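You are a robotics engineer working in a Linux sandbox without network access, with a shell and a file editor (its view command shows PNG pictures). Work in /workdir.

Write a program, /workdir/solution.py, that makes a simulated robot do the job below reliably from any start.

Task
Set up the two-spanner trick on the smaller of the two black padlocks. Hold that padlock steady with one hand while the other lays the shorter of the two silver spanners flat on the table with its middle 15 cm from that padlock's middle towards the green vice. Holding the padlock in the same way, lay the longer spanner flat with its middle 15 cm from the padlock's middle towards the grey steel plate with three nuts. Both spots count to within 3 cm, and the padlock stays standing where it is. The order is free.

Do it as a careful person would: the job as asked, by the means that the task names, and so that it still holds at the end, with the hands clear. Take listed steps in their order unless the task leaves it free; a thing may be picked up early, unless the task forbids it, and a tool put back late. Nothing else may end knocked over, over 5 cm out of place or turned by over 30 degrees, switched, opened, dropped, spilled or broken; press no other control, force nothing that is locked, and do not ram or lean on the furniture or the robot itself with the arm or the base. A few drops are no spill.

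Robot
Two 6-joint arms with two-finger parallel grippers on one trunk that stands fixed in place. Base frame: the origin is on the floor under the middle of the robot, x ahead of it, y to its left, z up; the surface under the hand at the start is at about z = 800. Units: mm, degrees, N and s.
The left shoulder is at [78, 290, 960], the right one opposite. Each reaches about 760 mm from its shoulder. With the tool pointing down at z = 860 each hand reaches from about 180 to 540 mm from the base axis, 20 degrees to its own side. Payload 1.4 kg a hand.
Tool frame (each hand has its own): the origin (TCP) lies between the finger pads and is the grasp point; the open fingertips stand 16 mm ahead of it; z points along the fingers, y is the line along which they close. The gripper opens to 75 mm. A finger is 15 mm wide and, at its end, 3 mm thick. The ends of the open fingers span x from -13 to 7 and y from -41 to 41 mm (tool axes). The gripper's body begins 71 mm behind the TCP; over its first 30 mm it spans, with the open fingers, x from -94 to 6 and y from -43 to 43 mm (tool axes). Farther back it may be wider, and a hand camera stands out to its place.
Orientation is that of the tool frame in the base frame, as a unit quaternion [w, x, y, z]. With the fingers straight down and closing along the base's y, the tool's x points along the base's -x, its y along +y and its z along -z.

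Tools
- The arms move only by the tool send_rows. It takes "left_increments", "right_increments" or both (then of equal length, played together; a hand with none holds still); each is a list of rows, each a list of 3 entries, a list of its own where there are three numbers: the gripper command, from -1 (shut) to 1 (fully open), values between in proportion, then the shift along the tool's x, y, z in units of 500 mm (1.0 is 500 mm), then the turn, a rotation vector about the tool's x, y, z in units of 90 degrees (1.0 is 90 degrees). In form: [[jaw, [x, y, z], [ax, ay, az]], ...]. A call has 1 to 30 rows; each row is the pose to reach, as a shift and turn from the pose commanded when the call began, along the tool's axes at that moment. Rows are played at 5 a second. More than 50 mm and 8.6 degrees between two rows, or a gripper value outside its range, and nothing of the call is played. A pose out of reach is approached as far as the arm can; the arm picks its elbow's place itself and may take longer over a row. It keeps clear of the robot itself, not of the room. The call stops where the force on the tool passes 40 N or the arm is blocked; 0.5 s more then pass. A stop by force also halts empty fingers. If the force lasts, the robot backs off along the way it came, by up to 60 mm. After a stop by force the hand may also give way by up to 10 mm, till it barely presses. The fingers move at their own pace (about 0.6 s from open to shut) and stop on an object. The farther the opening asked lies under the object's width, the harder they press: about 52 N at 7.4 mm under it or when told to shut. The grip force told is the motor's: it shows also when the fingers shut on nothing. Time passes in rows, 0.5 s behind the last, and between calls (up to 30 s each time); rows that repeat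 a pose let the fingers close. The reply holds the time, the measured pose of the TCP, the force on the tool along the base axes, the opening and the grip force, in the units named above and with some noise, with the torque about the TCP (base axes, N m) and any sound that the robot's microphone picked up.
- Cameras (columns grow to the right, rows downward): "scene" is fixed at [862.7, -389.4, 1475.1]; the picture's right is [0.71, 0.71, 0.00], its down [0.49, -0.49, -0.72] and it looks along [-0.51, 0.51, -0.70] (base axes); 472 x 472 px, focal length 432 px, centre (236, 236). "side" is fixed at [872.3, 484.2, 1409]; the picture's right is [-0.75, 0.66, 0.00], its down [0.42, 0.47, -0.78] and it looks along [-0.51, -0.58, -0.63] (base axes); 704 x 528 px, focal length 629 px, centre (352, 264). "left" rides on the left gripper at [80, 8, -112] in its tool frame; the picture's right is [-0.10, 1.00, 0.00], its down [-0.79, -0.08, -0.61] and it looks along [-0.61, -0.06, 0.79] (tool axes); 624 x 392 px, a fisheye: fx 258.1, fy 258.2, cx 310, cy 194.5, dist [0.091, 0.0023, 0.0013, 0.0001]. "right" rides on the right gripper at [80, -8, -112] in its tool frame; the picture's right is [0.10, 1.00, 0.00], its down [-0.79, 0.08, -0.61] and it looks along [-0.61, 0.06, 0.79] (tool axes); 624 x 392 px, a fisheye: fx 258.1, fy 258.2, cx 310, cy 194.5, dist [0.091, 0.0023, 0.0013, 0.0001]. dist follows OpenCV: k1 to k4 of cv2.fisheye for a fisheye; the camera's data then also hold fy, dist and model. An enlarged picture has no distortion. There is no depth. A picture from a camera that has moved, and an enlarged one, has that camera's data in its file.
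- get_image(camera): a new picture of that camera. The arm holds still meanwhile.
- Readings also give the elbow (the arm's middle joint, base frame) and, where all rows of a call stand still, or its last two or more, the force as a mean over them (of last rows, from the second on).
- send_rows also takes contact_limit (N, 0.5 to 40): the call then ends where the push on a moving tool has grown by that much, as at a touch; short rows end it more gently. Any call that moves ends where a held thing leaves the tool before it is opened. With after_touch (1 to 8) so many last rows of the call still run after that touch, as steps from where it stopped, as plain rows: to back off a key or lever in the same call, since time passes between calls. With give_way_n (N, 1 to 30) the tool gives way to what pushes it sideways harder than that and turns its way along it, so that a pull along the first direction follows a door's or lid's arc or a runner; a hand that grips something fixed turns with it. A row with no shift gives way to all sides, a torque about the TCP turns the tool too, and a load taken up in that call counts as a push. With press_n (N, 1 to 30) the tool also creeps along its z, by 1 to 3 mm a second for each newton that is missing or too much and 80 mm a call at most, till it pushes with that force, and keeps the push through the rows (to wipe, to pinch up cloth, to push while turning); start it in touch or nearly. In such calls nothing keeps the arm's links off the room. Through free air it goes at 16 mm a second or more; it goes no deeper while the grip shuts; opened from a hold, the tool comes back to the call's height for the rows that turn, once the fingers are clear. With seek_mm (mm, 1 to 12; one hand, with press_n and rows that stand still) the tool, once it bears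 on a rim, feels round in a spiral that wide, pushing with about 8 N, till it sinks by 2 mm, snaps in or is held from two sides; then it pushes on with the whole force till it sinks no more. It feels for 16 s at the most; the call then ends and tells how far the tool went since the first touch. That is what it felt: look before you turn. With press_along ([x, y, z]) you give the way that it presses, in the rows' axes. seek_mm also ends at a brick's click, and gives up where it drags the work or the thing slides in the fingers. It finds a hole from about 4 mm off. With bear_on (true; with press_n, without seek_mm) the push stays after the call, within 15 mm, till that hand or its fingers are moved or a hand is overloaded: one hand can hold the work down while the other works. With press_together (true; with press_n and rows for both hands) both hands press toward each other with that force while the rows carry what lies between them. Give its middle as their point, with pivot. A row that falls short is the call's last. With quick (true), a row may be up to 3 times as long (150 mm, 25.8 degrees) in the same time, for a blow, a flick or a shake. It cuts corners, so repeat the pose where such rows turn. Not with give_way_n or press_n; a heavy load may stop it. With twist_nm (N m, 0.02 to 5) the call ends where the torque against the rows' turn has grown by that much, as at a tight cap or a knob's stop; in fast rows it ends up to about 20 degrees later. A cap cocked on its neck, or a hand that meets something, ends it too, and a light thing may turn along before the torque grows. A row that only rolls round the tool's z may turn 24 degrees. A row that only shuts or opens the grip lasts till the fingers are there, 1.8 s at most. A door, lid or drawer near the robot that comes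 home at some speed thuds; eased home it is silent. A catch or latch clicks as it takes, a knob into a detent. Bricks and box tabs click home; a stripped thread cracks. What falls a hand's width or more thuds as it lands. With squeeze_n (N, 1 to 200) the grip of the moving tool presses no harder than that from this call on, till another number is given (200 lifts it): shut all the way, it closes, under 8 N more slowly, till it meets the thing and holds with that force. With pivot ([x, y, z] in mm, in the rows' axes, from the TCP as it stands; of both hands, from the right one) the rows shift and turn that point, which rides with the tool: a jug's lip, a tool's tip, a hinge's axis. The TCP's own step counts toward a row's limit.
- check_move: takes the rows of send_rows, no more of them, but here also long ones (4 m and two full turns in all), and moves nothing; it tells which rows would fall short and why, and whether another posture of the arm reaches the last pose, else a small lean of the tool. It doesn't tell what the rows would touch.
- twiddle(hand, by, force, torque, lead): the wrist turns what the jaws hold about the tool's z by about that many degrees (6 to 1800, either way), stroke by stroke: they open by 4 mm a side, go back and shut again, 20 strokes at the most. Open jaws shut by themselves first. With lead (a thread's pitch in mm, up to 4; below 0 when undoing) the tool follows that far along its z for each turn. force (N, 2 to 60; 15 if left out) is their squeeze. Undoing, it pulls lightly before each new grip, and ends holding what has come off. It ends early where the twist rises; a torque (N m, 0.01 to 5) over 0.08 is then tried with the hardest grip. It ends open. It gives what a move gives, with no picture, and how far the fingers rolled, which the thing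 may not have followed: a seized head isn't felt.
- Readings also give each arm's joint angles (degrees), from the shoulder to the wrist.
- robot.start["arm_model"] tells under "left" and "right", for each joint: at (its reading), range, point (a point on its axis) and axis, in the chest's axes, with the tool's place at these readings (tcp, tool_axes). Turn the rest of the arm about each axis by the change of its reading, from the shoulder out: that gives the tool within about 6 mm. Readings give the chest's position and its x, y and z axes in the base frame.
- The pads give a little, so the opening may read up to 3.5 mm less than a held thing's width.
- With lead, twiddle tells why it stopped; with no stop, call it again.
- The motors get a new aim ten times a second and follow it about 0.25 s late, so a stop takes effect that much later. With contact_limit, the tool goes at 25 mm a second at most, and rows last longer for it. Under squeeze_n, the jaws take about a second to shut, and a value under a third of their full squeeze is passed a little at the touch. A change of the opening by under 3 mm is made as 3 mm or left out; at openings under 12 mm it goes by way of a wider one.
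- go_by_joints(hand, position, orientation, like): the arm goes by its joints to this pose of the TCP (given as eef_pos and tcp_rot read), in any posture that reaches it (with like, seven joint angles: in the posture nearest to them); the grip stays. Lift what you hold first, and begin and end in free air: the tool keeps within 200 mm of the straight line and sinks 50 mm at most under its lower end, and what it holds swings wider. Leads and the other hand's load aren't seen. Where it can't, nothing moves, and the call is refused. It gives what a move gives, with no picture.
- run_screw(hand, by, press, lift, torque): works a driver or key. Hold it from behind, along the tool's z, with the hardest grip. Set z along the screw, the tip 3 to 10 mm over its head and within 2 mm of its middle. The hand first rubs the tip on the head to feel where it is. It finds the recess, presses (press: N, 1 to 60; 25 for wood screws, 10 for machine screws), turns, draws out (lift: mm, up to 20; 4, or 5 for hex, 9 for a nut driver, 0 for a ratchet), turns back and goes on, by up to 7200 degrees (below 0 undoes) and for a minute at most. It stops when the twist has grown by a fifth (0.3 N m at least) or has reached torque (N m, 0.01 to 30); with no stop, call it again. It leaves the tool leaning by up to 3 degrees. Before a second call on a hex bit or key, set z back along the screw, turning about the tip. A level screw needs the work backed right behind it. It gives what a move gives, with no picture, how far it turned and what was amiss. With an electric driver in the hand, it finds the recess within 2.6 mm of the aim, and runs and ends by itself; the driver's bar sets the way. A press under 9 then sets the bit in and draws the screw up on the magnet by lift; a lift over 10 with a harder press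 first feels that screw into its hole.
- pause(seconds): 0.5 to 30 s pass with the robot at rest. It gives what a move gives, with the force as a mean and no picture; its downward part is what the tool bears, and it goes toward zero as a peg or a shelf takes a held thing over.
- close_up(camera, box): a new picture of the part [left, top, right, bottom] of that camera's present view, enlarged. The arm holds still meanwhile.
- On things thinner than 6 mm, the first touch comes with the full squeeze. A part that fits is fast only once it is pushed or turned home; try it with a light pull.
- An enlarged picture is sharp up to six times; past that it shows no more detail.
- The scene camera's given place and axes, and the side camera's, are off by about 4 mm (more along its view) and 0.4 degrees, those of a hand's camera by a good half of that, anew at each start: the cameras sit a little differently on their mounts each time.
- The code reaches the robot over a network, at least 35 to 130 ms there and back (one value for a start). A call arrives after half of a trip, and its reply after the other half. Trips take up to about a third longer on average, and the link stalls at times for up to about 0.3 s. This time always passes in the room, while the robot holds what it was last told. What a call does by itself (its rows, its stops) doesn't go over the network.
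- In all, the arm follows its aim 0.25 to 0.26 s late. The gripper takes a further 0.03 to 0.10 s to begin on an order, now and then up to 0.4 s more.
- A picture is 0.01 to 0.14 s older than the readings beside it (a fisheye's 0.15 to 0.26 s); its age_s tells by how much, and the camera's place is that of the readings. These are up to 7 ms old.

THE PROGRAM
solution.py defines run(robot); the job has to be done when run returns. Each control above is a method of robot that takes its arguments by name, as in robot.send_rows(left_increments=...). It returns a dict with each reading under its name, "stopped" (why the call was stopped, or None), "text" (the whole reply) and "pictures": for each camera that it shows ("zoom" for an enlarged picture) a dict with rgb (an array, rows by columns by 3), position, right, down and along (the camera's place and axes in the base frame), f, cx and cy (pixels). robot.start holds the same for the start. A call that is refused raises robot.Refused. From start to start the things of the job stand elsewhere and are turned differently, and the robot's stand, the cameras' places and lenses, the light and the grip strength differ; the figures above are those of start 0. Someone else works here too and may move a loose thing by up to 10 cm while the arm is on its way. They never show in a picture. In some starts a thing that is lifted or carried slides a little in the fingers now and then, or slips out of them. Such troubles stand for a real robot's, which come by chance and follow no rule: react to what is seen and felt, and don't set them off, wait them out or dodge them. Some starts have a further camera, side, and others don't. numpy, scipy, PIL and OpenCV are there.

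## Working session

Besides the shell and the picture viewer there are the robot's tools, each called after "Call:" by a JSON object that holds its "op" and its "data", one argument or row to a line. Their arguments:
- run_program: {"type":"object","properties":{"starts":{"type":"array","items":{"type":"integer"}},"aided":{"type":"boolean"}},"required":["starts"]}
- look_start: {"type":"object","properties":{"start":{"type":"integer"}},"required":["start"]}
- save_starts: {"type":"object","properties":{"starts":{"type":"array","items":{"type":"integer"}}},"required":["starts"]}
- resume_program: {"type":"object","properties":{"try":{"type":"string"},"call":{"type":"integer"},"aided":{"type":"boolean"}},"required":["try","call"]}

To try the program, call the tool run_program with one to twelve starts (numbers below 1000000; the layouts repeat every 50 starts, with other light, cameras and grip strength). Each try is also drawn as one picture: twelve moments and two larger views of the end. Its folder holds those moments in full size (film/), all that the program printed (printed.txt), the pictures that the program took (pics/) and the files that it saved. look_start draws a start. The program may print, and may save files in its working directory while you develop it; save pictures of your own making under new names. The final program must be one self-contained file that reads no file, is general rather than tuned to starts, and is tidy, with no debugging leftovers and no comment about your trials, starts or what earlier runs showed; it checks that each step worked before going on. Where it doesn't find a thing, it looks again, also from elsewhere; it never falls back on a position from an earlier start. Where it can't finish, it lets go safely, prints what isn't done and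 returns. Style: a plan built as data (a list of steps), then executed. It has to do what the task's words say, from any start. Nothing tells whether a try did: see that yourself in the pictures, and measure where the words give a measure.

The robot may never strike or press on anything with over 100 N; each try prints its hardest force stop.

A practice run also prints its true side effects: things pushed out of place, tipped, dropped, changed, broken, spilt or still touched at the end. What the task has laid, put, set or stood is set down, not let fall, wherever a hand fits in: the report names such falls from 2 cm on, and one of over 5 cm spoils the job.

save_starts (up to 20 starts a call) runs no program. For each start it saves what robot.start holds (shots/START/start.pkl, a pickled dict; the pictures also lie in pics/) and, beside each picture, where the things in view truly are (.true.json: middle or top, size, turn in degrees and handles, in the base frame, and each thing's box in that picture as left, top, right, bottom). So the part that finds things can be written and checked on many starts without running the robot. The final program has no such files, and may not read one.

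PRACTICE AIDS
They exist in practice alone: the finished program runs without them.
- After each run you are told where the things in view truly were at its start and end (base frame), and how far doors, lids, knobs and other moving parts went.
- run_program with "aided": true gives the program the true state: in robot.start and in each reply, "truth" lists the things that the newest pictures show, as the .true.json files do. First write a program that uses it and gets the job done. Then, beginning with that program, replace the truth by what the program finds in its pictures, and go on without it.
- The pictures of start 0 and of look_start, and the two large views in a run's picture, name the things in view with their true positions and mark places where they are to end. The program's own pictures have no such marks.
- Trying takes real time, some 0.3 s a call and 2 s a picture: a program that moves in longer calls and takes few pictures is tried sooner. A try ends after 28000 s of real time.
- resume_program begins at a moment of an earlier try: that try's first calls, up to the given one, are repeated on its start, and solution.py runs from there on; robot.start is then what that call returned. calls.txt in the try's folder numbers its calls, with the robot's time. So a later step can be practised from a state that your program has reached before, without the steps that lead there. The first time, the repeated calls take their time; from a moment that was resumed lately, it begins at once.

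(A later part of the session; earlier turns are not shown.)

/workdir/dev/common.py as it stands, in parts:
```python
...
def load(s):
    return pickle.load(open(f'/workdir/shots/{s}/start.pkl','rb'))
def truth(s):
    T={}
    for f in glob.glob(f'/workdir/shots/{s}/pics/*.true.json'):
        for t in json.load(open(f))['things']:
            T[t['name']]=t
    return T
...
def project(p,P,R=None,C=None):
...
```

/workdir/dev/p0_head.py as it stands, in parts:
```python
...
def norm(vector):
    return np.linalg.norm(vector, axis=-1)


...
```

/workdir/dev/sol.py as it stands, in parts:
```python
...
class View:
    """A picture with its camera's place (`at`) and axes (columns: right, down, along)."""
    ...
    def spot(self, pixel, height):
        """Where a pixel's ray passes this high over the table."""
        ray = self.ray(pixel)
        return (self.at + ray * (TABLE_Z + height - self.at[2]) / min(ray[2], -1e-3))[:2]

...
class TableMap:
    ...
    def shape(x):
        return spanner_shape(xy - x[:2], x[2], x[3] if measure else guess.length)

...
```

```bash
cd /workdir/dev && cat lib0.py common.py build.py t_find.py t_sv.py; cat ../solution.py | tail -60
```

```text
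import numpy as np, cv2, pickle
from scipy.spatial.transform import Rotation as Rot
SIDE={'left':1,'right':-1}
def rx(a): a=np.radians(a);c,s=np.cos(a),np.sin(a);return np.array([[1,0,0],[0,c,-s],[0,s,c]])
def ry(a): a=np.radians(a);c,s=np.cos(a),np.sin(a);return np.array([[c,0,s],[0,1,0],[-s,0,c]])
def rz(a): a=np.radians(a);c,s=np.cos(a),np.sin(a);return np.array([[c,-s,0],[s,c,0],[0,0,1]])
R0=np.array([[0,0,1],[0,1,0],[-1,0,0.]])
def tool(yaw,tilt,roll=0): return rz(yaw)@ry(90-tilt)@R0@rz(roll)
def fk(hand,q):
    s=SIDE[hand]; A=rz(-s*q[0]); sh=np.array([60,300*s,960.])+A@[20,0,0]
    A=A@ry(q[1]); el=sh+A@[0,0,264]
    A=A@ry(q[3]-90); j4=el+A@[245,0,60]
    A=A@ry(q[4]); w=j4+A@[74,0,0]
    R=A@rz(s*(q[5]-90))@rx(-s*q[6])@R0
    return w+R@[44,0,166.3],R
def ik(hand,p,R):
    s=SIDE[hand]; w=p-R@[44,0,166.3]-[60,300*s,960]
    al=np.degrees(np.arctan2(w[1],w[0])); M=rz(-al)@R@R0.T
    ga=np.degrees(np.arcsin(np.clip(M[1,0],-1,1))); th=np.degrees(np.arctan2(-M[2,0],M[0,0])); ro=np.degrees(np.arctan2(-M[1,2],M[1,1]))
    r=np.hypot(w[0],w[1])-20-74*np.cos(np.radians(th)); z=w[2]+74*np.sin(np.radians(th))
    d=np.hypot(r,z); L1,L2=264,np.hypot(245,60)
    bend=np.degrees(np.arccos(np.clip((d*d-L1*L1-L2*L2)/(2*L1*L2),-1,1)))
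    q1=np.degrees(np.arctan2(r,z)-np.arctan2(L2*np.sin(np.radians(bend)),L1+L2*np.cos(np.radians(bend))))
    q3=bend+13.76
    return np.array([-s*al,q1,0,q3,th-q1-q3+90,90+s*ga,-s*ro]),d
def pose(r,h):
    w,x,y,z=r[h+'_tcp_rot']; return np.array(r[h+'_eef_pos'],float),Rot.from_quat([x,y,z,w]).as_matrix()
class X:
    def __init__(s,robot):
        s.robot=robot; s.r=robot.start; s.log=[('start',robot.start,None)]
        s.cmd={h:pose(s.r,h) for h in SIDE}; s.jaw={h:1.0 for h in SIDE}
    def note(s,tag,r):
        r={**s.r,**r}
        s.log.append((tag,r,dict(s.cmd)))
    def move(s,h,p,R,jaw=None,step=30,hold=2,tag='move',**kw):
        p=np.array(p,float)
        if jaw is not None: s.jaw[h]=jaw
        p0,Rc=s.cmd[h]; rv=Rot.from_matrix(Rc.T@R).as_rotvec()
        n=int(max(1,np.ceil(np.linalg.norm(p-p0)/step),np.ceil(np.degrees(np.linalg.norm(rv))/7)))
        way=[(p0+(p-p0)*k/n,Rc@Rot.from_rotvec(rv*k/n).as_matrix()) for k in range(1,n+1)]+[(p,R)]*hold
        while way:
            part,way=way[:30],way[30:]; p0,Rc=s.cmd[h]
            rows=[[s.jaw[h],(Rc.T@(a-p0)/500).tolist(),(Rot.from_matrix(Rc.T@b).as_rotvec()/(np.pi/2)).tolist()] for a,b in part]
            s.r=s.robot.send_rows(**{h+'_increments':rows},**kw); s.cmd[h]=part[-1]
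            if s.r['stopped']: break
        s.note(tag,s.r)
        pm,Rm=pose(s.r,h)
        print(tag,h,'t',s.r['time_s'],'cmd',np.round(p,1),'meas-cmd',np.round(pm-p,1),np.round(np.degrees(Rot.from_matrix(Rm@R.T).as_rotvec()),1),'F',s.r[h+'_force'],'q',s.r[h+'_joint angles'],'fk-meas',np.round(fk(h,s.r[h+'_joint angles'])[0]-pm,1),'gap',s.r[h+'_finger_gap'],s.r[h+'_gripper_force'],s.r['stopped'],list(s.r.get('pictures',{})))
        return s.r
    def pic(s,cam,tag='pic'):
        r=s.robot.get_image(camera=cam); s.note(tag+':'+cam,r); return r
    def zoom(s,cam,P,half,tag='zoom'):
        p=s.robot.start['pictures'][cam]; q=np.array([p['right'],p['down'],p['along']])@(np.array(P)-p['position'])
        u,v=p['f']*q[0]/q[2]+p['cx'],p['f']*q[1]/q[2]+p['cy']; w=half*p['f']/q[2]
        H,W=p['rgb'].shape[:2]; u=np.clip(u,w,W-w); v=np.clip(v,w,H-w)
        r=s.robot.close_up(camera=cam,box=[int(u-w),int(v-w),int(u+w),int(v+w)]); s.note(tag+':'+cam,r); return r
    def save(s):
        pickle.dump(s.log,open('log.pkl','wb'))
import pickle, json, glob, numpy as np, cv2
def load(s):
    return pickle.load(open(f'/workdir/shots/{s}/start.pkl','rb'))
def truth(s):
    T={}
    for f in glob.glob(f'/workdir/shots/{s}/pics/*.true.json'):
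        for t in json.load(open(f))['things']:
            T[t['name']]=t
    return T
from scipy.spatial.transform import Rotation as Rot
def cam_R(p): return np.array([p['right'],p['down'],p['along']],float).T
def project(p,P,R=None,C=None):
    R=cam_R(p) if R is None else R; C=np.array(p['position']) if C is None else C
    q=(np.asarray(P,float)-C)@R
    if p.get('model')=='fisheye':
        r=np.hypot(q[...,0],q[...,1])+1e-9; th=np.arctan2(r,q[...,2]); k=p['dist']; t2=th*th
        td=th*(1+t2*(k[0]+t2*(k[1]+t2*(k[2]+t2*k[3]))))
        return np.stack([p['f']*td*q[...,0]/r+p['cx'],p['fy']*td*q[...,1]/r+p['cy']],-1)
    z=np.where(q[...,2]>1,q[...,2],1e-3)
    return np.stack([p['f']*q[...,0]/z+p['cx'],p['f']*q[...,1]/z+p['cy']],-1)
def ortho(p,x0=150,x1=1000,y0=-850,y1=800,res=1.0,z=800,R=None,C=None):
    xs=np.arange(x1,x0,-res); ys=np.arange(y1,y0,-res)
    X,Y=np.meshgrid(xs,ys,indexing='ij')
    uv=project(p,np.stack([X,Y,np.full_like(X,z)],-1),R,C).astype(np.float32)-0.5
    return cv2.remap(p['rgb'],uv[...,0],uv[...,1],cv2.INTER_CUBIC)
import re,sys
parts=['p0_head.py','p1_view.py','p2_find.py','p3_arm.py','p4_plan.py','p5_hand.py','p6_job.py']
import os
src='\n\n'.join(open('/workdir/dev/'+p).read().strip('\n')+'\n' for p in parts if os.path.exists('/workdir/dev/'+p))
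open('/workdir/dev/sol.py','w').write(src)
if len(sys.argv)>1:
    extra='' if sys.argv[1]=='final' else '\n\n'+open('/workdir/dev/'+sys.argv[1]).read()
    open('/workdir/solution.py','w').write(src+extra)
from common import load,truth
from sol import *
import time,sys
np.set_printoptions(precision=1,suppress=True,linewidth=170)
bad=0;stat={'s':[],'l':[],'p':[],'b':[]}
for s in range(50):
    d=load(s);T=truth(s); tb=np.array(T['wooden table top']['top'][:2])
    for c in ('scene','side'):
        v=View(d['pictures'][c]); t=time.time(); S=find_spanners(v); t1=time.time()-t; P=find_padlocks(v); t2=time.time()-t-t1
        ref={'s':T['seventeen millimetre spanner']['centre'][:2],'l':T['nineteen millimetre spanner']['centre'][:2],'p':T['small padlock']['centre'][:2],'b':tb+[38,-235]}
        got=set()
        for f in S+P:
            k=min('sl' if f.length>100 else 'pb',key=lambda k:norm(f.xy-ref[k]))
            if norm(f.xy-ref[k])>35: print(s,c,'FALSE',f); continue
            got.add(k); stat[k].append([*(f.xy-ref[k]),wrap(f.yaw-90),f.length,f.match])
        if not got>={'s','l','p'}: print(s,c,'missing',{'s','l','p'}-got)
print(t1,t2)
for k,a in stat.items():
    a=np.array(a); print(k,len(a),'mean',a.mean(0),'sd',a.std(0),'min',a.min(0).round(2).tolist(),'max',a.max(0))
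import pickle,itertools
from p_view import *
from lib0 import pose
from common import load
def gripper_parts(gap):
    parts=[]
    for s in (1,-1):
        g=gap/2
        parts.append([(x,s*(g+t),z) for x,t,z in ((7,0,16),(-3,0,16),(7,3,16),(-3,3,16),(7,0,-70),(7,26,-70),(7,26,-57),(-90,0,-70),(-90,20,-70))])
    parts.append([(x,y,z) for x in (7,-94) for y in (-45,45) for z in (-60,-92)]+[(7,y,-60) for y in (-gap/2-26,gap/2+26)]+[(-15,y,-150) for y in (-25,25)])
    return parts
rows=[]
for s in (2,7,13):
    L=pickle.load(open(f'/workdir/runs/007_start{s}/log.pkl','rb')); ims=[]
    for t,r,c in L:
        if t in('pic:left','pic:right') and len(ims)<3:
            h=t[4:]; v=View(r['pictures'][h]); p,R=pose(r,h); im=v.rgb.copy()
            for part in gripper_parts(r[h+'_finger_gap']):
                P=np.array(part,float); P=np.array([a+(b-a)*k for a,b in itertools.combinations(P,2) for k in np.linspace(0,1,8)])
                uv=v.project(p+P@R.T); uv=uv[uv[:,0]>-5000]
                cv2.polylines(im,[cv2.convexHull(uv.round().astype(np.int32))],True,(255,0,255),1)
            ims.append(im)
    rows.append(np.hstack(ims))
cv2.imwrite('o.jpg',np.vstack(rows)[:,:,::-1])
    s=SIDE[hand]; A=rz(-s*q[0]); sh=np.array([60,300*s,960.])+A@[20,0,0]
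    A=A@ry(q[1]); el=sh+A@[0,0,264]
    A=A@ry(q[3]-90); j4=el+A@[245,0,60]
    A=A@ry(q[4]); w=j4+A@[74,0,0]
    R=A@rz(s*(q[5]-90))@rx(-s*q[6])@R0
    return w+R@[44,0,166.3],R
def ik(hand,p,R):
    s=SIDE[hand]; w=p-R@[44,0,166.3]-[60,300*s,960]
    al=np.degrees(np.arctan2(w[1],w[0])); M=rz(-al)@R@R0.T
    ga=np.degrees(np.arcsin(np.clip(M[1,0],-1,1))); th=np.degrees(np.arctan2(-M[2,0],M[0,0])); ro=np.degrees(np.arctan2(-M[1,2],M[1,1]))
    r=np.hypot(w[0],w[1])-20-74*np.cos(np.radians(th)); z=w[2]+74*np.sin(np.radians(th))
    d=np.hypot(r,z); L1,L2=264,np.hypot(245,60)
    bend=np.degrees(np.arccos(np.clip((d*d-L1*L1-L2*L2)/(2*L1*L2),-1,1)))
    q1=np.degrees(np.arctan2(r,z)-np.arctan2(L2*np.sin(np.radians(bend)),L1+L2*np.cos(np.radians(bend))))
    q3=bend+13.76
    return np.array([-s*al,q1,0,q3,th-q1-q3+90,90+s*ga,-s*ro]),d
def pose(r,h):
    w,x,y,z=r[h+'_tcp_rot']; return np.array(r[h+'_eef_pos'],float),Rot.from_quat([x,y,z,w]).as_matrix()
class X:
    def __init__(s,robot):
        s.robot=robot; s.r=robot.start; s.log=[('start',robot.start,None)]
        s.cmd={h:pose(s.r,h) for h in SIDE}; s.jaw={h:1.0 for h in SIDE}
    def note(s,tag,r):
        r={**s.r,**r}
        s.log.append((tag,r,dict(s.cmd)))
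    def move(s,h,p,R,jaw=None,step=30,hold=2,tag='move',**kw):
        p=np.array(p,float)
        if jaw is not None: s.jaw[h]=jaw
        p0,Rc=s.cmd[h]; rv=Rot.from_matrix(Rc.T@R).as_rotvec()
        n=int(max(1,np.ceil(np.linalg.norm(p-p0)/step),np.ceil(np.degrees(np.linalg.norm(rv))/7)))
        way=[(p0+(p-p0)*k/n,Rc@Rot.from_rotvec(rv*k/n).as_matrix()) for k in range(1,n+1)]+[(p,R)]*hold
        while way:
            part,way=way[:30],way[30:]; p0,Rc=s.cmd[h]
            rows=[[s.jaw[h],(Rc.T@(a-p0)/500).tolist(),(Rot.from_matrix(Rc.T@b).as_rotvec()/(np.pi/2)).tolist()] for a,b in part]
            s.r=s.robot.send_rows(**{h+'_increments':rows},**kw); s.cmd[h]=part[-1]
            if s.r['stopped']: break
        s.note(tag,s.r)
        pm,Rm=pose(s.r,h)
        print(tag,h,'t',s.r['time_s'],'cmd',np.round(p,1),'meas-cmd',np.round(pm-p,1),np.round(np.degrees(Rot.from_matrix(Rm@R.T).as_rotvec()),1),'F',s.r[h+'_force'],'q',s.r[h+'_joint angles'],'fk-meas',np.round(fk(h,s.r[h+'_joint angles'])[0]-pm,1),'gap',s.r[h+'_finger_gap'],s.r[h+'_gripper_force'],s.r['stopped'],list(s.r.get('pictures',{})))
        return s.r
    def pic(s,cam,tag='pic'):
        r=s.robot.get_image(camera=cam); s.note(tag+':'+cam,r); return r
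    def zoom(s,cam,P,half,tag='zoom'):
        p=s.robot.start['pictures'][cam]; q=np.array([p['right'],p['down'],p['along']])@(np.array(P)-p['position'])
        u,v=p['f']*q[0]/q[2]+p['cx'],p['f']*q[1]/q[2]+p['cy']; w=half*p['f']/q[2]
        H,W=p['rgb'].shape[:2]; u=np.clip(u,w,W-w); v=np.clip(v,w,H-w)
        r=s.robot.close_up(camera=cam,box=[int(u-w),int(v-w),int(u+w),int(v+w)]); s.note(tag+':'+cam,r); return r
    def save(s):
        pickle.dump(s.log,open('log.pkl','wb'))
def run(robot):
    import io,contextlib
    x=X(robot)
    try:
      with contextlib.redirect_stdout(io.StringIO()):
        x.move('left',[400,330,1060],tool(25,35)); x.pic('left')
        x.move('right',[400,-330,1060],tool(-10,35)); x.pic('right')
        x.pic('scene')
        x.move('left',[430,150,1060],tool(-10,40)); x.pic('left')
        x.move('right',[430,-150,1060],tool(10,40)); x.pic('right')
    finally: x.save()
```

View /workdir/start0/pics/000_scene.png

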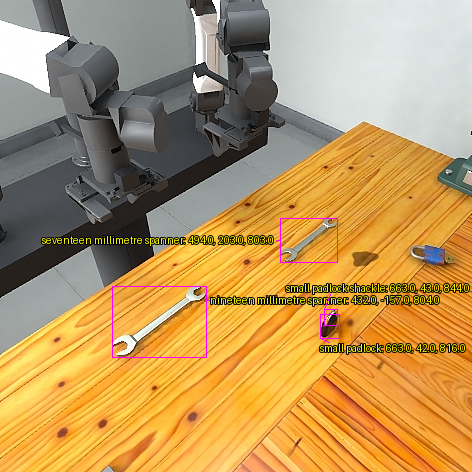

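View /workdir/start0/pics/000_side.png

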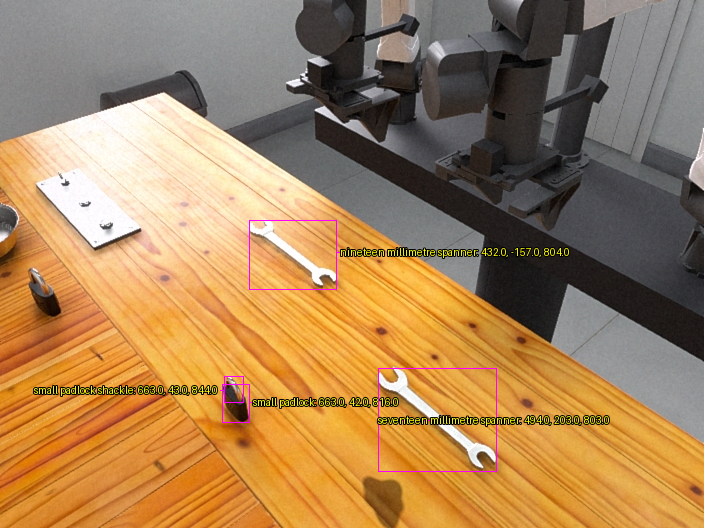

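View /workdir/dev/geo.jpg

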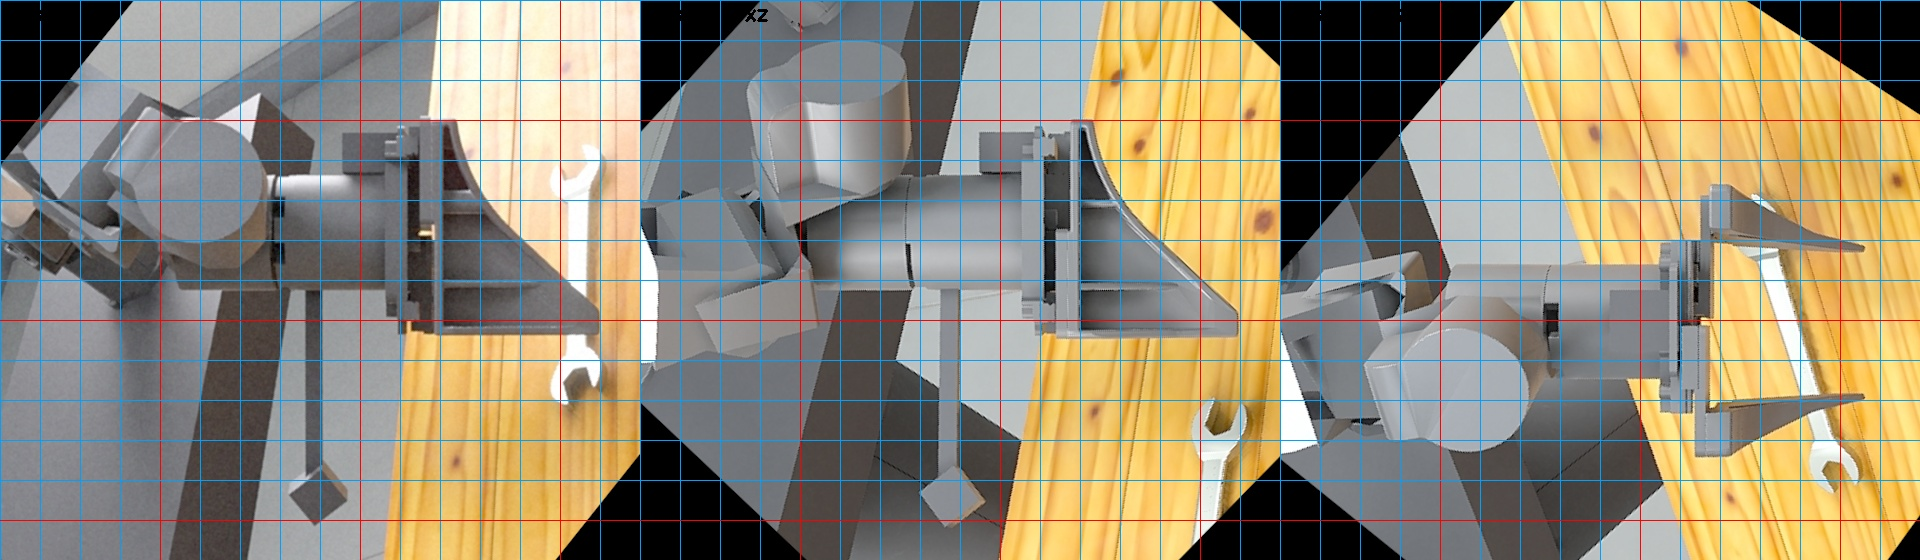

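```bash
cd /workdir/dev && python3 -c "
from common import *
import numpy as np
for s in range(50):
    T=truth(s); tb=np.array(T['wooden table top']['top'][:2])
    p=np.array(T['small padlock']['centre'][:2]); a=np.array(T['seventeen millimetre spanner']['centre'][:2]); b=np.array(T['nineteen millimetre spanner']['centre'][:2])
    v=tb+[-55,690]; pl=tb+[-105,-440]
    u=lambda x:x/np.linalg.norm(x)
    ta=p+150*u(v-p); tl=p+150*u(pl-p)
    print(s,'T',tb,'pad',p.round(),'short',a.round(),'long',b.round(),'tS',ta.round(),'tL',tl.round(),'rL',round(np.linalg.norm(p-[60,300])),'rR',round(np.linalg.norm(p-[60,-300])))
print(json.dumps(truth(0),indent=0)[:100]); 
for k,v in truth(0).items(): print(v)
"; ls /workdir/runs /workdir/runs/005_start0; cat /workdir/runs/005_start0/printed.txt | cut -c1-260 | head -60
```

```text
0 T [725. -50.] pad [663.  42.] short [494. 203.] long [ 432. -157.] tS [665. 192.] tL [ 651. -108.] rL 656 rR 693
1 T [ 675. -150.] pad [497. -29.] short [317.  68.] long [ 374. -176.] tS [529. 118.] tL [ 516. -178.] rL 547 rR 514
2 T [625. -50.] pad [ 414. -148.] short [211. 191.] long [ 306. -224.] tS [443.  -1.] tL [ 458. -291.] rL 571 rR 385
3 T [625. -50.] pad [457. -45.] short [313. 112.] long [ 292. -224.] tS [481. 103.] tL [ 478. -194.] rL 526 rR 472
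4 T [ 675. -100.] pad [428. -55.] short [280. 298.] long [ 335. -137.] tS [471.  89.] tL [ 470. -199.] rL 511 rR 442
5 T [ 675. -100.] pad [577. -28.] short [534. 323.] long [ 537. -109.] tS [587. 122.] tL [ 575. -178.] rL 612 rR 584
6 T [675. -50.] pad [ 459. -124.] short [466. 203.] long [ 349. -157.] tS [490.  23.] tL [ 503. -268.] rL 582 rR 436
7 T [ 725. -150.] pad [ 576. -208.] short [345.   8.] long [ 467. -414.] tS [595. -59.] tL [ 593. -357.] rL 724 rR 524
8 T [ 675. -150.] pad [ 458. -288.] short [367. -85.] long [ 318. -475.] tS [ 487. -141.] tL [ 510. -429.] rL 710 rR 398
9 T [625. -50.] pad [445.  37.] short [309. 319.] long [291. -72.] tS [475. 184.] tL [ 466. -112.] rL 466 rR 512
10 T [625. -50.] pad [467.  38.] short [372. 132.] long [ 333. -124.] tS [492. 186.] tL [ 482. -111.] rL 484 rR 529
11 T [ 675. -100.] pad [593.   4.] short [433. 129.] long [ 406. -187.] tS [600. 154.] tL [ 587. -146.] rL 610 rR 614
12 T [ 675. -150.] pad [ 553. -273.] short [425. 204.] long [ 436. -283.] tS [ 565. -124.] tL [ 561. -423.] rL 756 rR 494
13 T [ 725. -100.] pad [609. -69.] short [414. 132.] long [ 426. -314.] tS [623.  80.] tL [ 613. -219.] rL 661 rR 596
14 T [ 625. -100.] pad [573. -10.] short [424.  78.] long [ 443. -152.] tS [572. 140.] tL [ 558. -159.] rL 599 rR 589
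15 T [ 625. -150.] pad [605. -79.] short [484. 168.] long [ 489. -281.] tS [597.  71.] tL [ 580. -227.] rL 664 rR 588
16 T [ 675. -150.] pad [440.  73.] short [378. 137.] long [ 359. -341.] tS [494. 213.] tL [469. -74.] rL 443 rR 532
17 T [ 725. -150.] pad [651. -51.] short [593. 242.] long [ 579. -124.] tS [656.  99.] tL [ 642. -201.] rL 687 rR 641
18 T [725. -50.] pad [502.  37.] short [438.  71.] long [ 385. -146.] tS [542. 181.] tL [ 535. -109.] rL 514 rR 556
19 T [ 675. -100.] pad [ 414. -109.] short [361. -24.] long [ 299. -489.] tS [456.  35.] tL [ 465. -250.] rL 541 rR 402
20 T [ 625. -150.] pad [623. -78.] short [366.  29.] long [ 423. -305.] tS [610.  71.] tL [ 593. -225.] rL 678 rR 605
21 T [ 725. -100.] pad [659.  -4.] short [497. 310.] long [ 615. -106.] tS [662. 146.] tL [ 648. -154.] rL 672 rR 668
22 T [ 675. -100.] pad [444. -96.] short [401. 116.] long [ 263. -358.] tS [481.  49.] tL [ 485. -240.] rL 552 rR 435
23 T [ 675. -100.] pad [544.   6.] short [302. 194.] long [ 406. -169.] tS [563. 155.] tL [ 551. -144.] rL 566 rR 573
24 T [ 725. -100.] pad [577. -59.] short [507.  79.] long [ 458. -210.] tS [598.  89.] tL [ 590. -208.] rL 629 rR 570
25 T [ 675. -150.] pad [487. -72.] short [537. 199.] long [ 318. -188.] tS [519.  75.] tL [ 511. -220.] rL 566 rR 484
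26 T [ 675. -150.] pad [382. -72.] short [274. 253.] long [ 360. -351.] tS [436.  68.] tL [ 433. -213.] rL 492 rR 395
27 T [ 675. -100.] pad [643.  -5.] short [398. 148.] long [ 309. -362.] tS [637. 145.] tL [ 623. -154.] rL 658 rR 653
28 T [ 675. -100.] pad [550.  13.] short [503. 301.] long [ 338. -224.] tS [568. 162.] tL [ 555. -137.] rL 568 rR 581
29 T [ 625. -100.] pad [447. -24.] short [292. 153.] long [ 381. -164.] tS [476. 123.] tL [ 468. -173.] rL 505 rR 475
30 T [ 675. -150.] pad [ 415. -193.] short [308. -16.] long [ 328. -420.] tS [455. -49.] tL [ 470. -333.] rL 608 rR 371
31 T [ 725. -100.] pad [701.  14.] short [453. 205.] long [492. -96.] tS [693. 164.] tL [ 679. -134.] rL 702 rR 714
32 T [ 725. -150.] pad [613. -99.] short [313.  63.] long [ 406. -408.] tS [626.  50.] tL [ 615. -249.] rL 682 rR 588
33 T [ 675. -100.] pad [505.  34.] short [376. 145.] long [ 394. -162.] tS [535. 181.] tL [ 522. -115.] rL 518 rR 556
34 T [ 725. -100.] pad [679.  -4.] short [526.  55.] long [ 504. -215.] tS [677. 146.] tL [ 663. -153.] rL 690 rR 686
35 T [ 675. -150.] pad [505. -12.] short [374.  25.] long [ 321. -313.] tS [536. 135.] tL [ 522. -161.] rL 543 rR 530
36 T [ 675. -100.] pad [603. -31.] short [411. 159.] long [ 495. -426.] tS [607. 119.] tL [ 593. -181.] rL 636 rR 606
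37 T [ 725. -150.] pad [486. -15.] short [386. 232.] long [ 394. -261.] tS [533. 127.] tL [ 520. -161.] rL 530 rR 513
38 T [725. -50.] pad [602. -98.] short [375. 215.] long [ 536. -262.] tS [616.  51.] tL [ 609. -248.] rL 672 rR 578
39 T [ 675. -100.] pad [617. -22.] short [496. 104.] long [ 349. -187.] tS [618. 128.] tL [ 603. -171.] rL 643 rR 623
40 T [ 675. -100.] pad [472.  60.] short [288.  68.] long [ 320. -137.] tS [512. 204.] tL [496. -88.] rL 477 rR 547
41 T [ 625. -100.] pad [620. -13.] short [312.  90.] long [ 501. -114.] tS [608. 136.] tL [ 592. -160.] rL 642 rR 629
42 T [ 625. -150.] pad [543. -52.] short [437. 191.] long [ 407. -197.] tS [550.  98.] tL [ 537. -202.] rL 598 rR 543
43 T [ 725. -100.] pad [ 498. -113.] short [357.  72.] long [ 457. -187.] tS [534.  33.] tL [ 539. -257.] rL 602 rR 476
44 T [ 675. -150.] pad [613. -79.] short [378.  87.] long [ 418. -524.] tS [615.  71.] tL [ 600. -228.] rL 670 rR 596
45 T [ 675. -100.] pad [609. -14.] short [392.  55.] long [ 492. -141.] tS [612. 136.] tL [ 598. -164.] rL 632 rR 619
46 T [ 675. -150.] pad [ 568. -216.] short [352.  41.] long [ 278. -350.] tS [578. -66.] tL [ 569. -366.] rL 724 rR 515
47 T [ 725. -100.] pad [593. -87.] short [507. 143.] long [ 439. -272.] tS [610.  62.] tL [ 602. -237.] rL 659 rR 574
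48 T [ 675. -100.] pad [ 495. -130.] short [273. 104.] long [ 396. -535.] tS [521.  18.] tL [ 522. -278.] rL 612 rR 467
49 T [ 625. -100.] pad [349.   3.] short [317. 237.] long [ 335. -279.] tS [402. 143.] tL [ 394. -140.] rL 414 rR 419
{
"small padlock": {
"name": "small padlock",
"centre": [
663.0,
42.0,
816.0
],
"size": [
38.0,
15.0
{'name': 'small padlock', 'centre': [663.0, 42.0, 816.0], 'size': [38.0, 15.0, 33.0], 'yaw': -90.0, 'tilt': 0, 'foot_top_z': [800.0, 833.0], 'box': [261, 279, 282, 299]}
{'name': 'seventeen millimetre spanner', 'centre': [494.0, 203.0, 803.0], 'size': [176.0, 35.0, 7.0], 'yaw': -90.0, 'tilt': 0, 'foot_top_z': [800.0, 807.0], 'box': [296, 206, 379, 227]}
{'name': 'wooden table top', 'top': [725.0, -50.0, 800.0], 'size': [1520.0, 830.0], 'yaw': -90.0}
{'name': 'nineteen millimetre spanner', 'centre': [432.0, -157.0, 804.0], 'size': [202.0, 40.0, 8.0], 'yaw': -90.0, 'tilt': 0, 'foot_top_z': [800.0, 808.0], 'box': [82, 192, 182, 224]}
{'name': 'small padlock shackle', 'centre': [663.0, 43.0, 844.0], 'handles': [[663.0, 42.0, 854.0]], 'moves': 'slides', 'axis': [0.0, 0.0, 1.0], 'now': 0.1, 'shut_open': [0.0, 8.0], 'box': [263, 295, 280, 308]}
/workdir/runs:
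002_start1
005_start0
006_start0
007_start11
007_start12
007_start13
007_start17
007_start2
007_start7

/workdir/runs/005_start0:
calls.txt
film
film.png
log.pkl
pics
printed.txt
solution.py
['Refused', 'start']
6.14 times; it has an f, cx and cy of its own
{'position': array([ 872.3,  484.2, 1409. ]), 'right': array([-0.7499,  0.6615,  0.    ]), 'down': array([ 0.4173,  0.4731, -0.7759]), 'along': array([-0.5133, -0.5818, -0.6309]), 'f': 3859.7, 'cx': 1070.3, 'cy': -546.4, 'age_s': 0.032, 'rgb': (528, 704, 3)}
move left t 2.6 cmd [330. 330. 990.] meas-cmd [-1.  -0.3  0.4] [ 0.2 -0.1  0.1] F [-3.1, -0.6, -2.3] q [-5.3, 9.1, 0.0, 92.4, 78.4, 90.2, -5.2] fk-meas [-0.2 -0.2 -0.1] gap 75.0 0.1 None []
time_s: 2.6
left_eef_pos: [329.0, 329.7, 990.4]
left_tcp_rot: [0.001, -0.001, 1.0, 0.002]
left_force: [-3.1, -0.6, -2.3]
left_mean force: [-4.79, -0.85, -2.87]
left_torque: [0.03, -0.01, 0.06]
left_finger_gap: 75.0
left_gripper_force: 0.1
left_joint angles: [-5.3, 9.1, 0.0, 92.4, 78.4, 90.2, -5.2]
left_elbow: [120.9, 306.1, 1221.1]
right_eef_pos: [301.3, -140.7, 988.9]
right_tcp_rot: [-0.002, -0.002, 1.0, 0.003]
right_force: [-0.2, 0.0, 0.6]
right_mean force: [0.0, 0.3, -0.02]
right_torque: [0.0, -0.02, 0.03]
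right_finger_gap: 75.0
right_gripper_force: 0.1
right_joint angles: [29.0, 12.0, 0.0, 89.3, 78.8, 89.7, 28.8]
right_elbow: [124.8, -263.8, 1218.1]
left joints allow a turn about the tool's z of: [120.0, -130.0]
chest position: [-0.1, -0.0, 960.0]
chest axes: [[1.0, 0.0, 0.0], [0.0, 1.0, 0.0], [0.0, 0.0, 1.0]]
move right t 5.2 cmd [ 480. -100.  880.] meas-cmd [-3.2  0.5  3.6] [-0.1  0.1 -0.1] F [-5.8, -3.1, 0.1] q [25.5, 46.8, 0.0, 59.8, 63.5, 91.0, 5.6] fk-meas [ 0.1 -0.1  0.3] gap 75.0 0.1 None []
move right t 7.5 cmd [520. -50. 870.] meas-cmd [-0.6 -1.4 -6.2] [-0.6  1.1 -0.3] F [4.2, 2.9, -1.7] q [26.3, 33.2, 0.0, 96.9, 6.8, 80.7, -9.6] fk-meas [0.3 0.5 0.8] gap 38.1 0.2 None []
move right t 9.5 cmd [560. -50. 900.] meas-cmd [2.2 1.7 5.7] [-0.1 -0.6 -0.2] F [0.7, 0.1, 0.6] q [22.3, 31.4, 0.0, 110.6, -31.4, 73.7, -6.5] fk-meas [ 0.3 -0.3 -0.1] gap 0.0 39.9 None []
move right t 13.2 cmd [560. -50. 900.] meas-cmd [1.2 1.3 6.2] [-0.4 -0.6 -0.1] F [0.4, -0.1, 2.8] q [16.0, 37.3, 0.0, 111.9, -37.8, 67.7, 80.8] fk-meas [ 0.2 -0.1  0.4] gap 74.7 0.1 None []
```

```bash
cd /workdir/dev && cat > t_plat.py <<'E'
from common import *
ims=[]
for s in (2,):
  d=load(s)
  for c in ('scene','side'):
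    p=d['pictures'][c]; im=cv2.resize(np.clip(p['rgb']*1.8,0,255).astype(np.uint8),None,fx=2,fy=2,interpolation=cv2.INTER_CUBIC)
    for (x,z,col) in ((110,893,(255,0,0)),(110,843,(0,255,0)),(150,893,(0,0,255))):
        uv=project(p,[[x,-380,z],[x,380,z]])*2
        cv2.line(im,tuple(uv[0].astype(int)),tuple(uv[1].astype(int)),col,1)
    ims.append(im[:700,-944:])
cv2.imwrite('o.jpg',np.hstack(ims)[:,:,::-1])
E
python3 t_plat.py
```

```text
(no output)
```

View /workdir/dev/o.jpg

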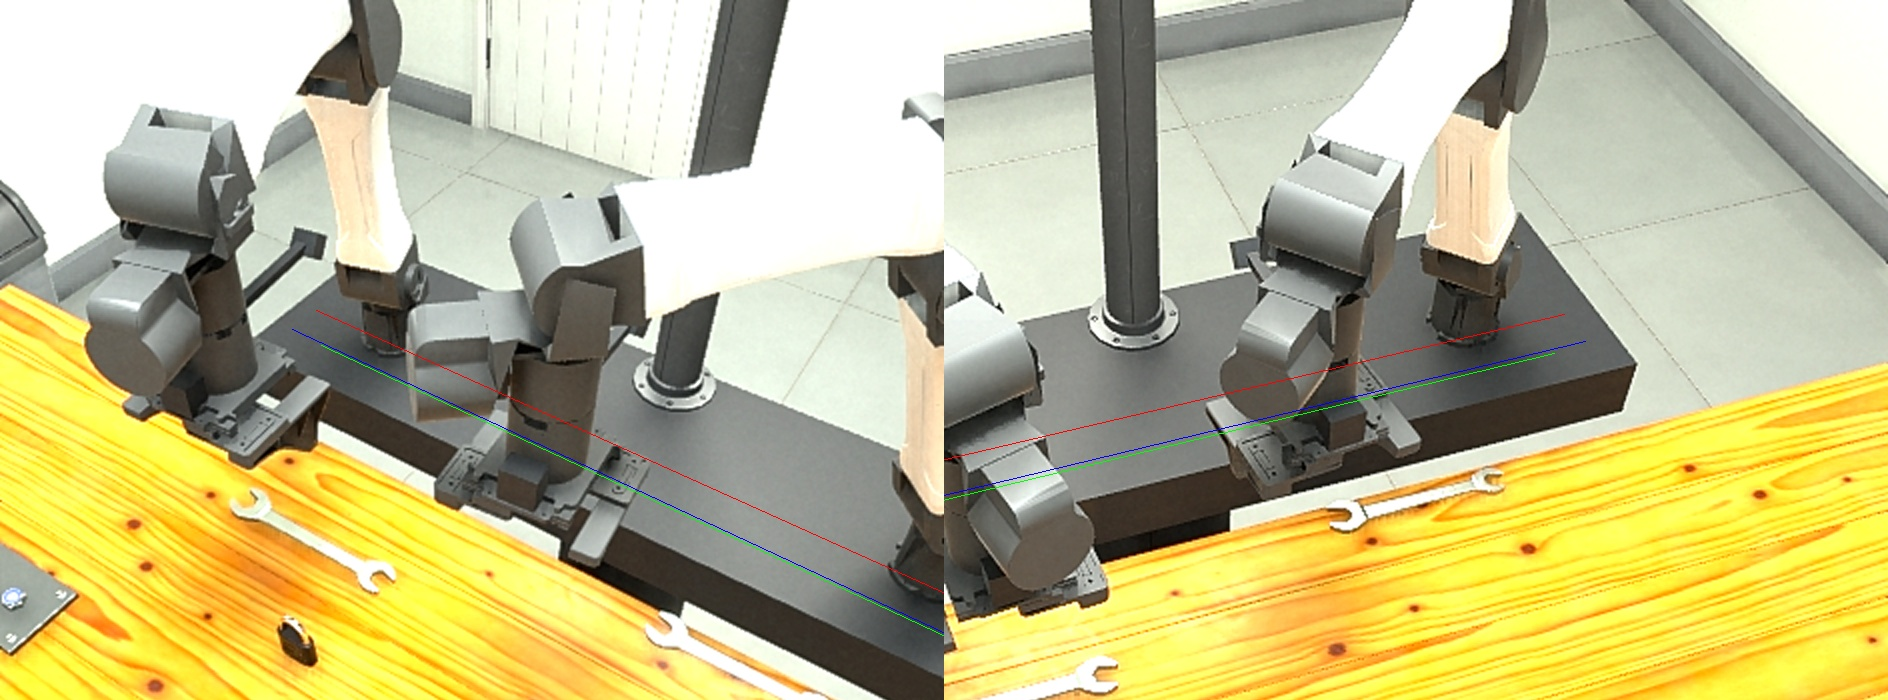

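```bash
cd /workdir/dev && python3 build.py && cat > t_plat2.py <<'E'
from common import load
from sol import *
d=load(2)
a=View(d['pictures']['scene']); b=View(d['pictures']['side']); print(a.at,b.at,b.rgb.shape)
off=b.rgb.shape[1]*2-944
for h in (40,60,70,80,90,100):
    print(h,a.spot((385/2,335/2),h).round(),a.spot((677/2,385/2),h).round(),b.spot(((1467-944+off)/2,322/2),h).round(),b.spot(((1133-944+off)/2,323/2),h).round(),'corner',b.spot(((1636-944+off)/2,363/2),h).round(),'edge',a.spot((700/2,575/2),h).round(),'low corner',b.spot(((1622-944+off)/2,410/2),h-80).round())
E
python3 t_plat2.py
```

```text
[ 719.6  234.  1555.2] [ 982.1 -287.1 1804.6] (528, 704, 3)
40 [  52. -331.] [-58. -10.] [ 41. 321.] [-62.   7.] corner [145. 451.] edge [167. 119.] low corner [133. 463.]
60 [  71. -315.] [-36.  -3.] [ 60. 309.] [-40.   1.] corner [163. 435.] edge [182. 123.] low corner [149. 449.]
70 [  80. -307.] [-25.  -0.] [ 70. 302.] [-30.  -2.] corner [171. 428.] edge [190. 124.] low corner [157. 442.]
80 [  90. -299.] [-14.   3.] [ 80. 296.] [-19.  -5.] corner [180. 420.] edge [198. 126.] low corner [165. 435.]
90 [  99. -291.] [-3.  7.] [ 89. 290.] [-8. -8.] corner [189. 412.] edge [205. 127.] low corner [173. 427.]
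100 [ 108. -283.] [ 7. 10.] [ 99. 284.] [  3. -12.] corner [198. 405.] edge [213. 129.] low corner [182. 420.]
```

```bash
cd /workdir/dev && cat > t_sv2.py <<'E'
import pickle,cv2,numpy as np
rows=[]
for s in (2,12):
    L=pickle.load(open(f'/workdir/runs/007_start{s}/log.pkl','rb')); ims=[L[0][1]['pictures']['left']['rgb']]
    for t,r,c in L:
        if t in('pic:left','pic:right') and len(ims)<3: ims.append(r['pictures'][t[4:]]['rgb'])
    rows.append(np.hstack(ims))
cv2.imwrite('o.jpg',np.vstack(rows)[:,:,::-1])
E
python3 t_sv2.py
```

```text
(no output)
```

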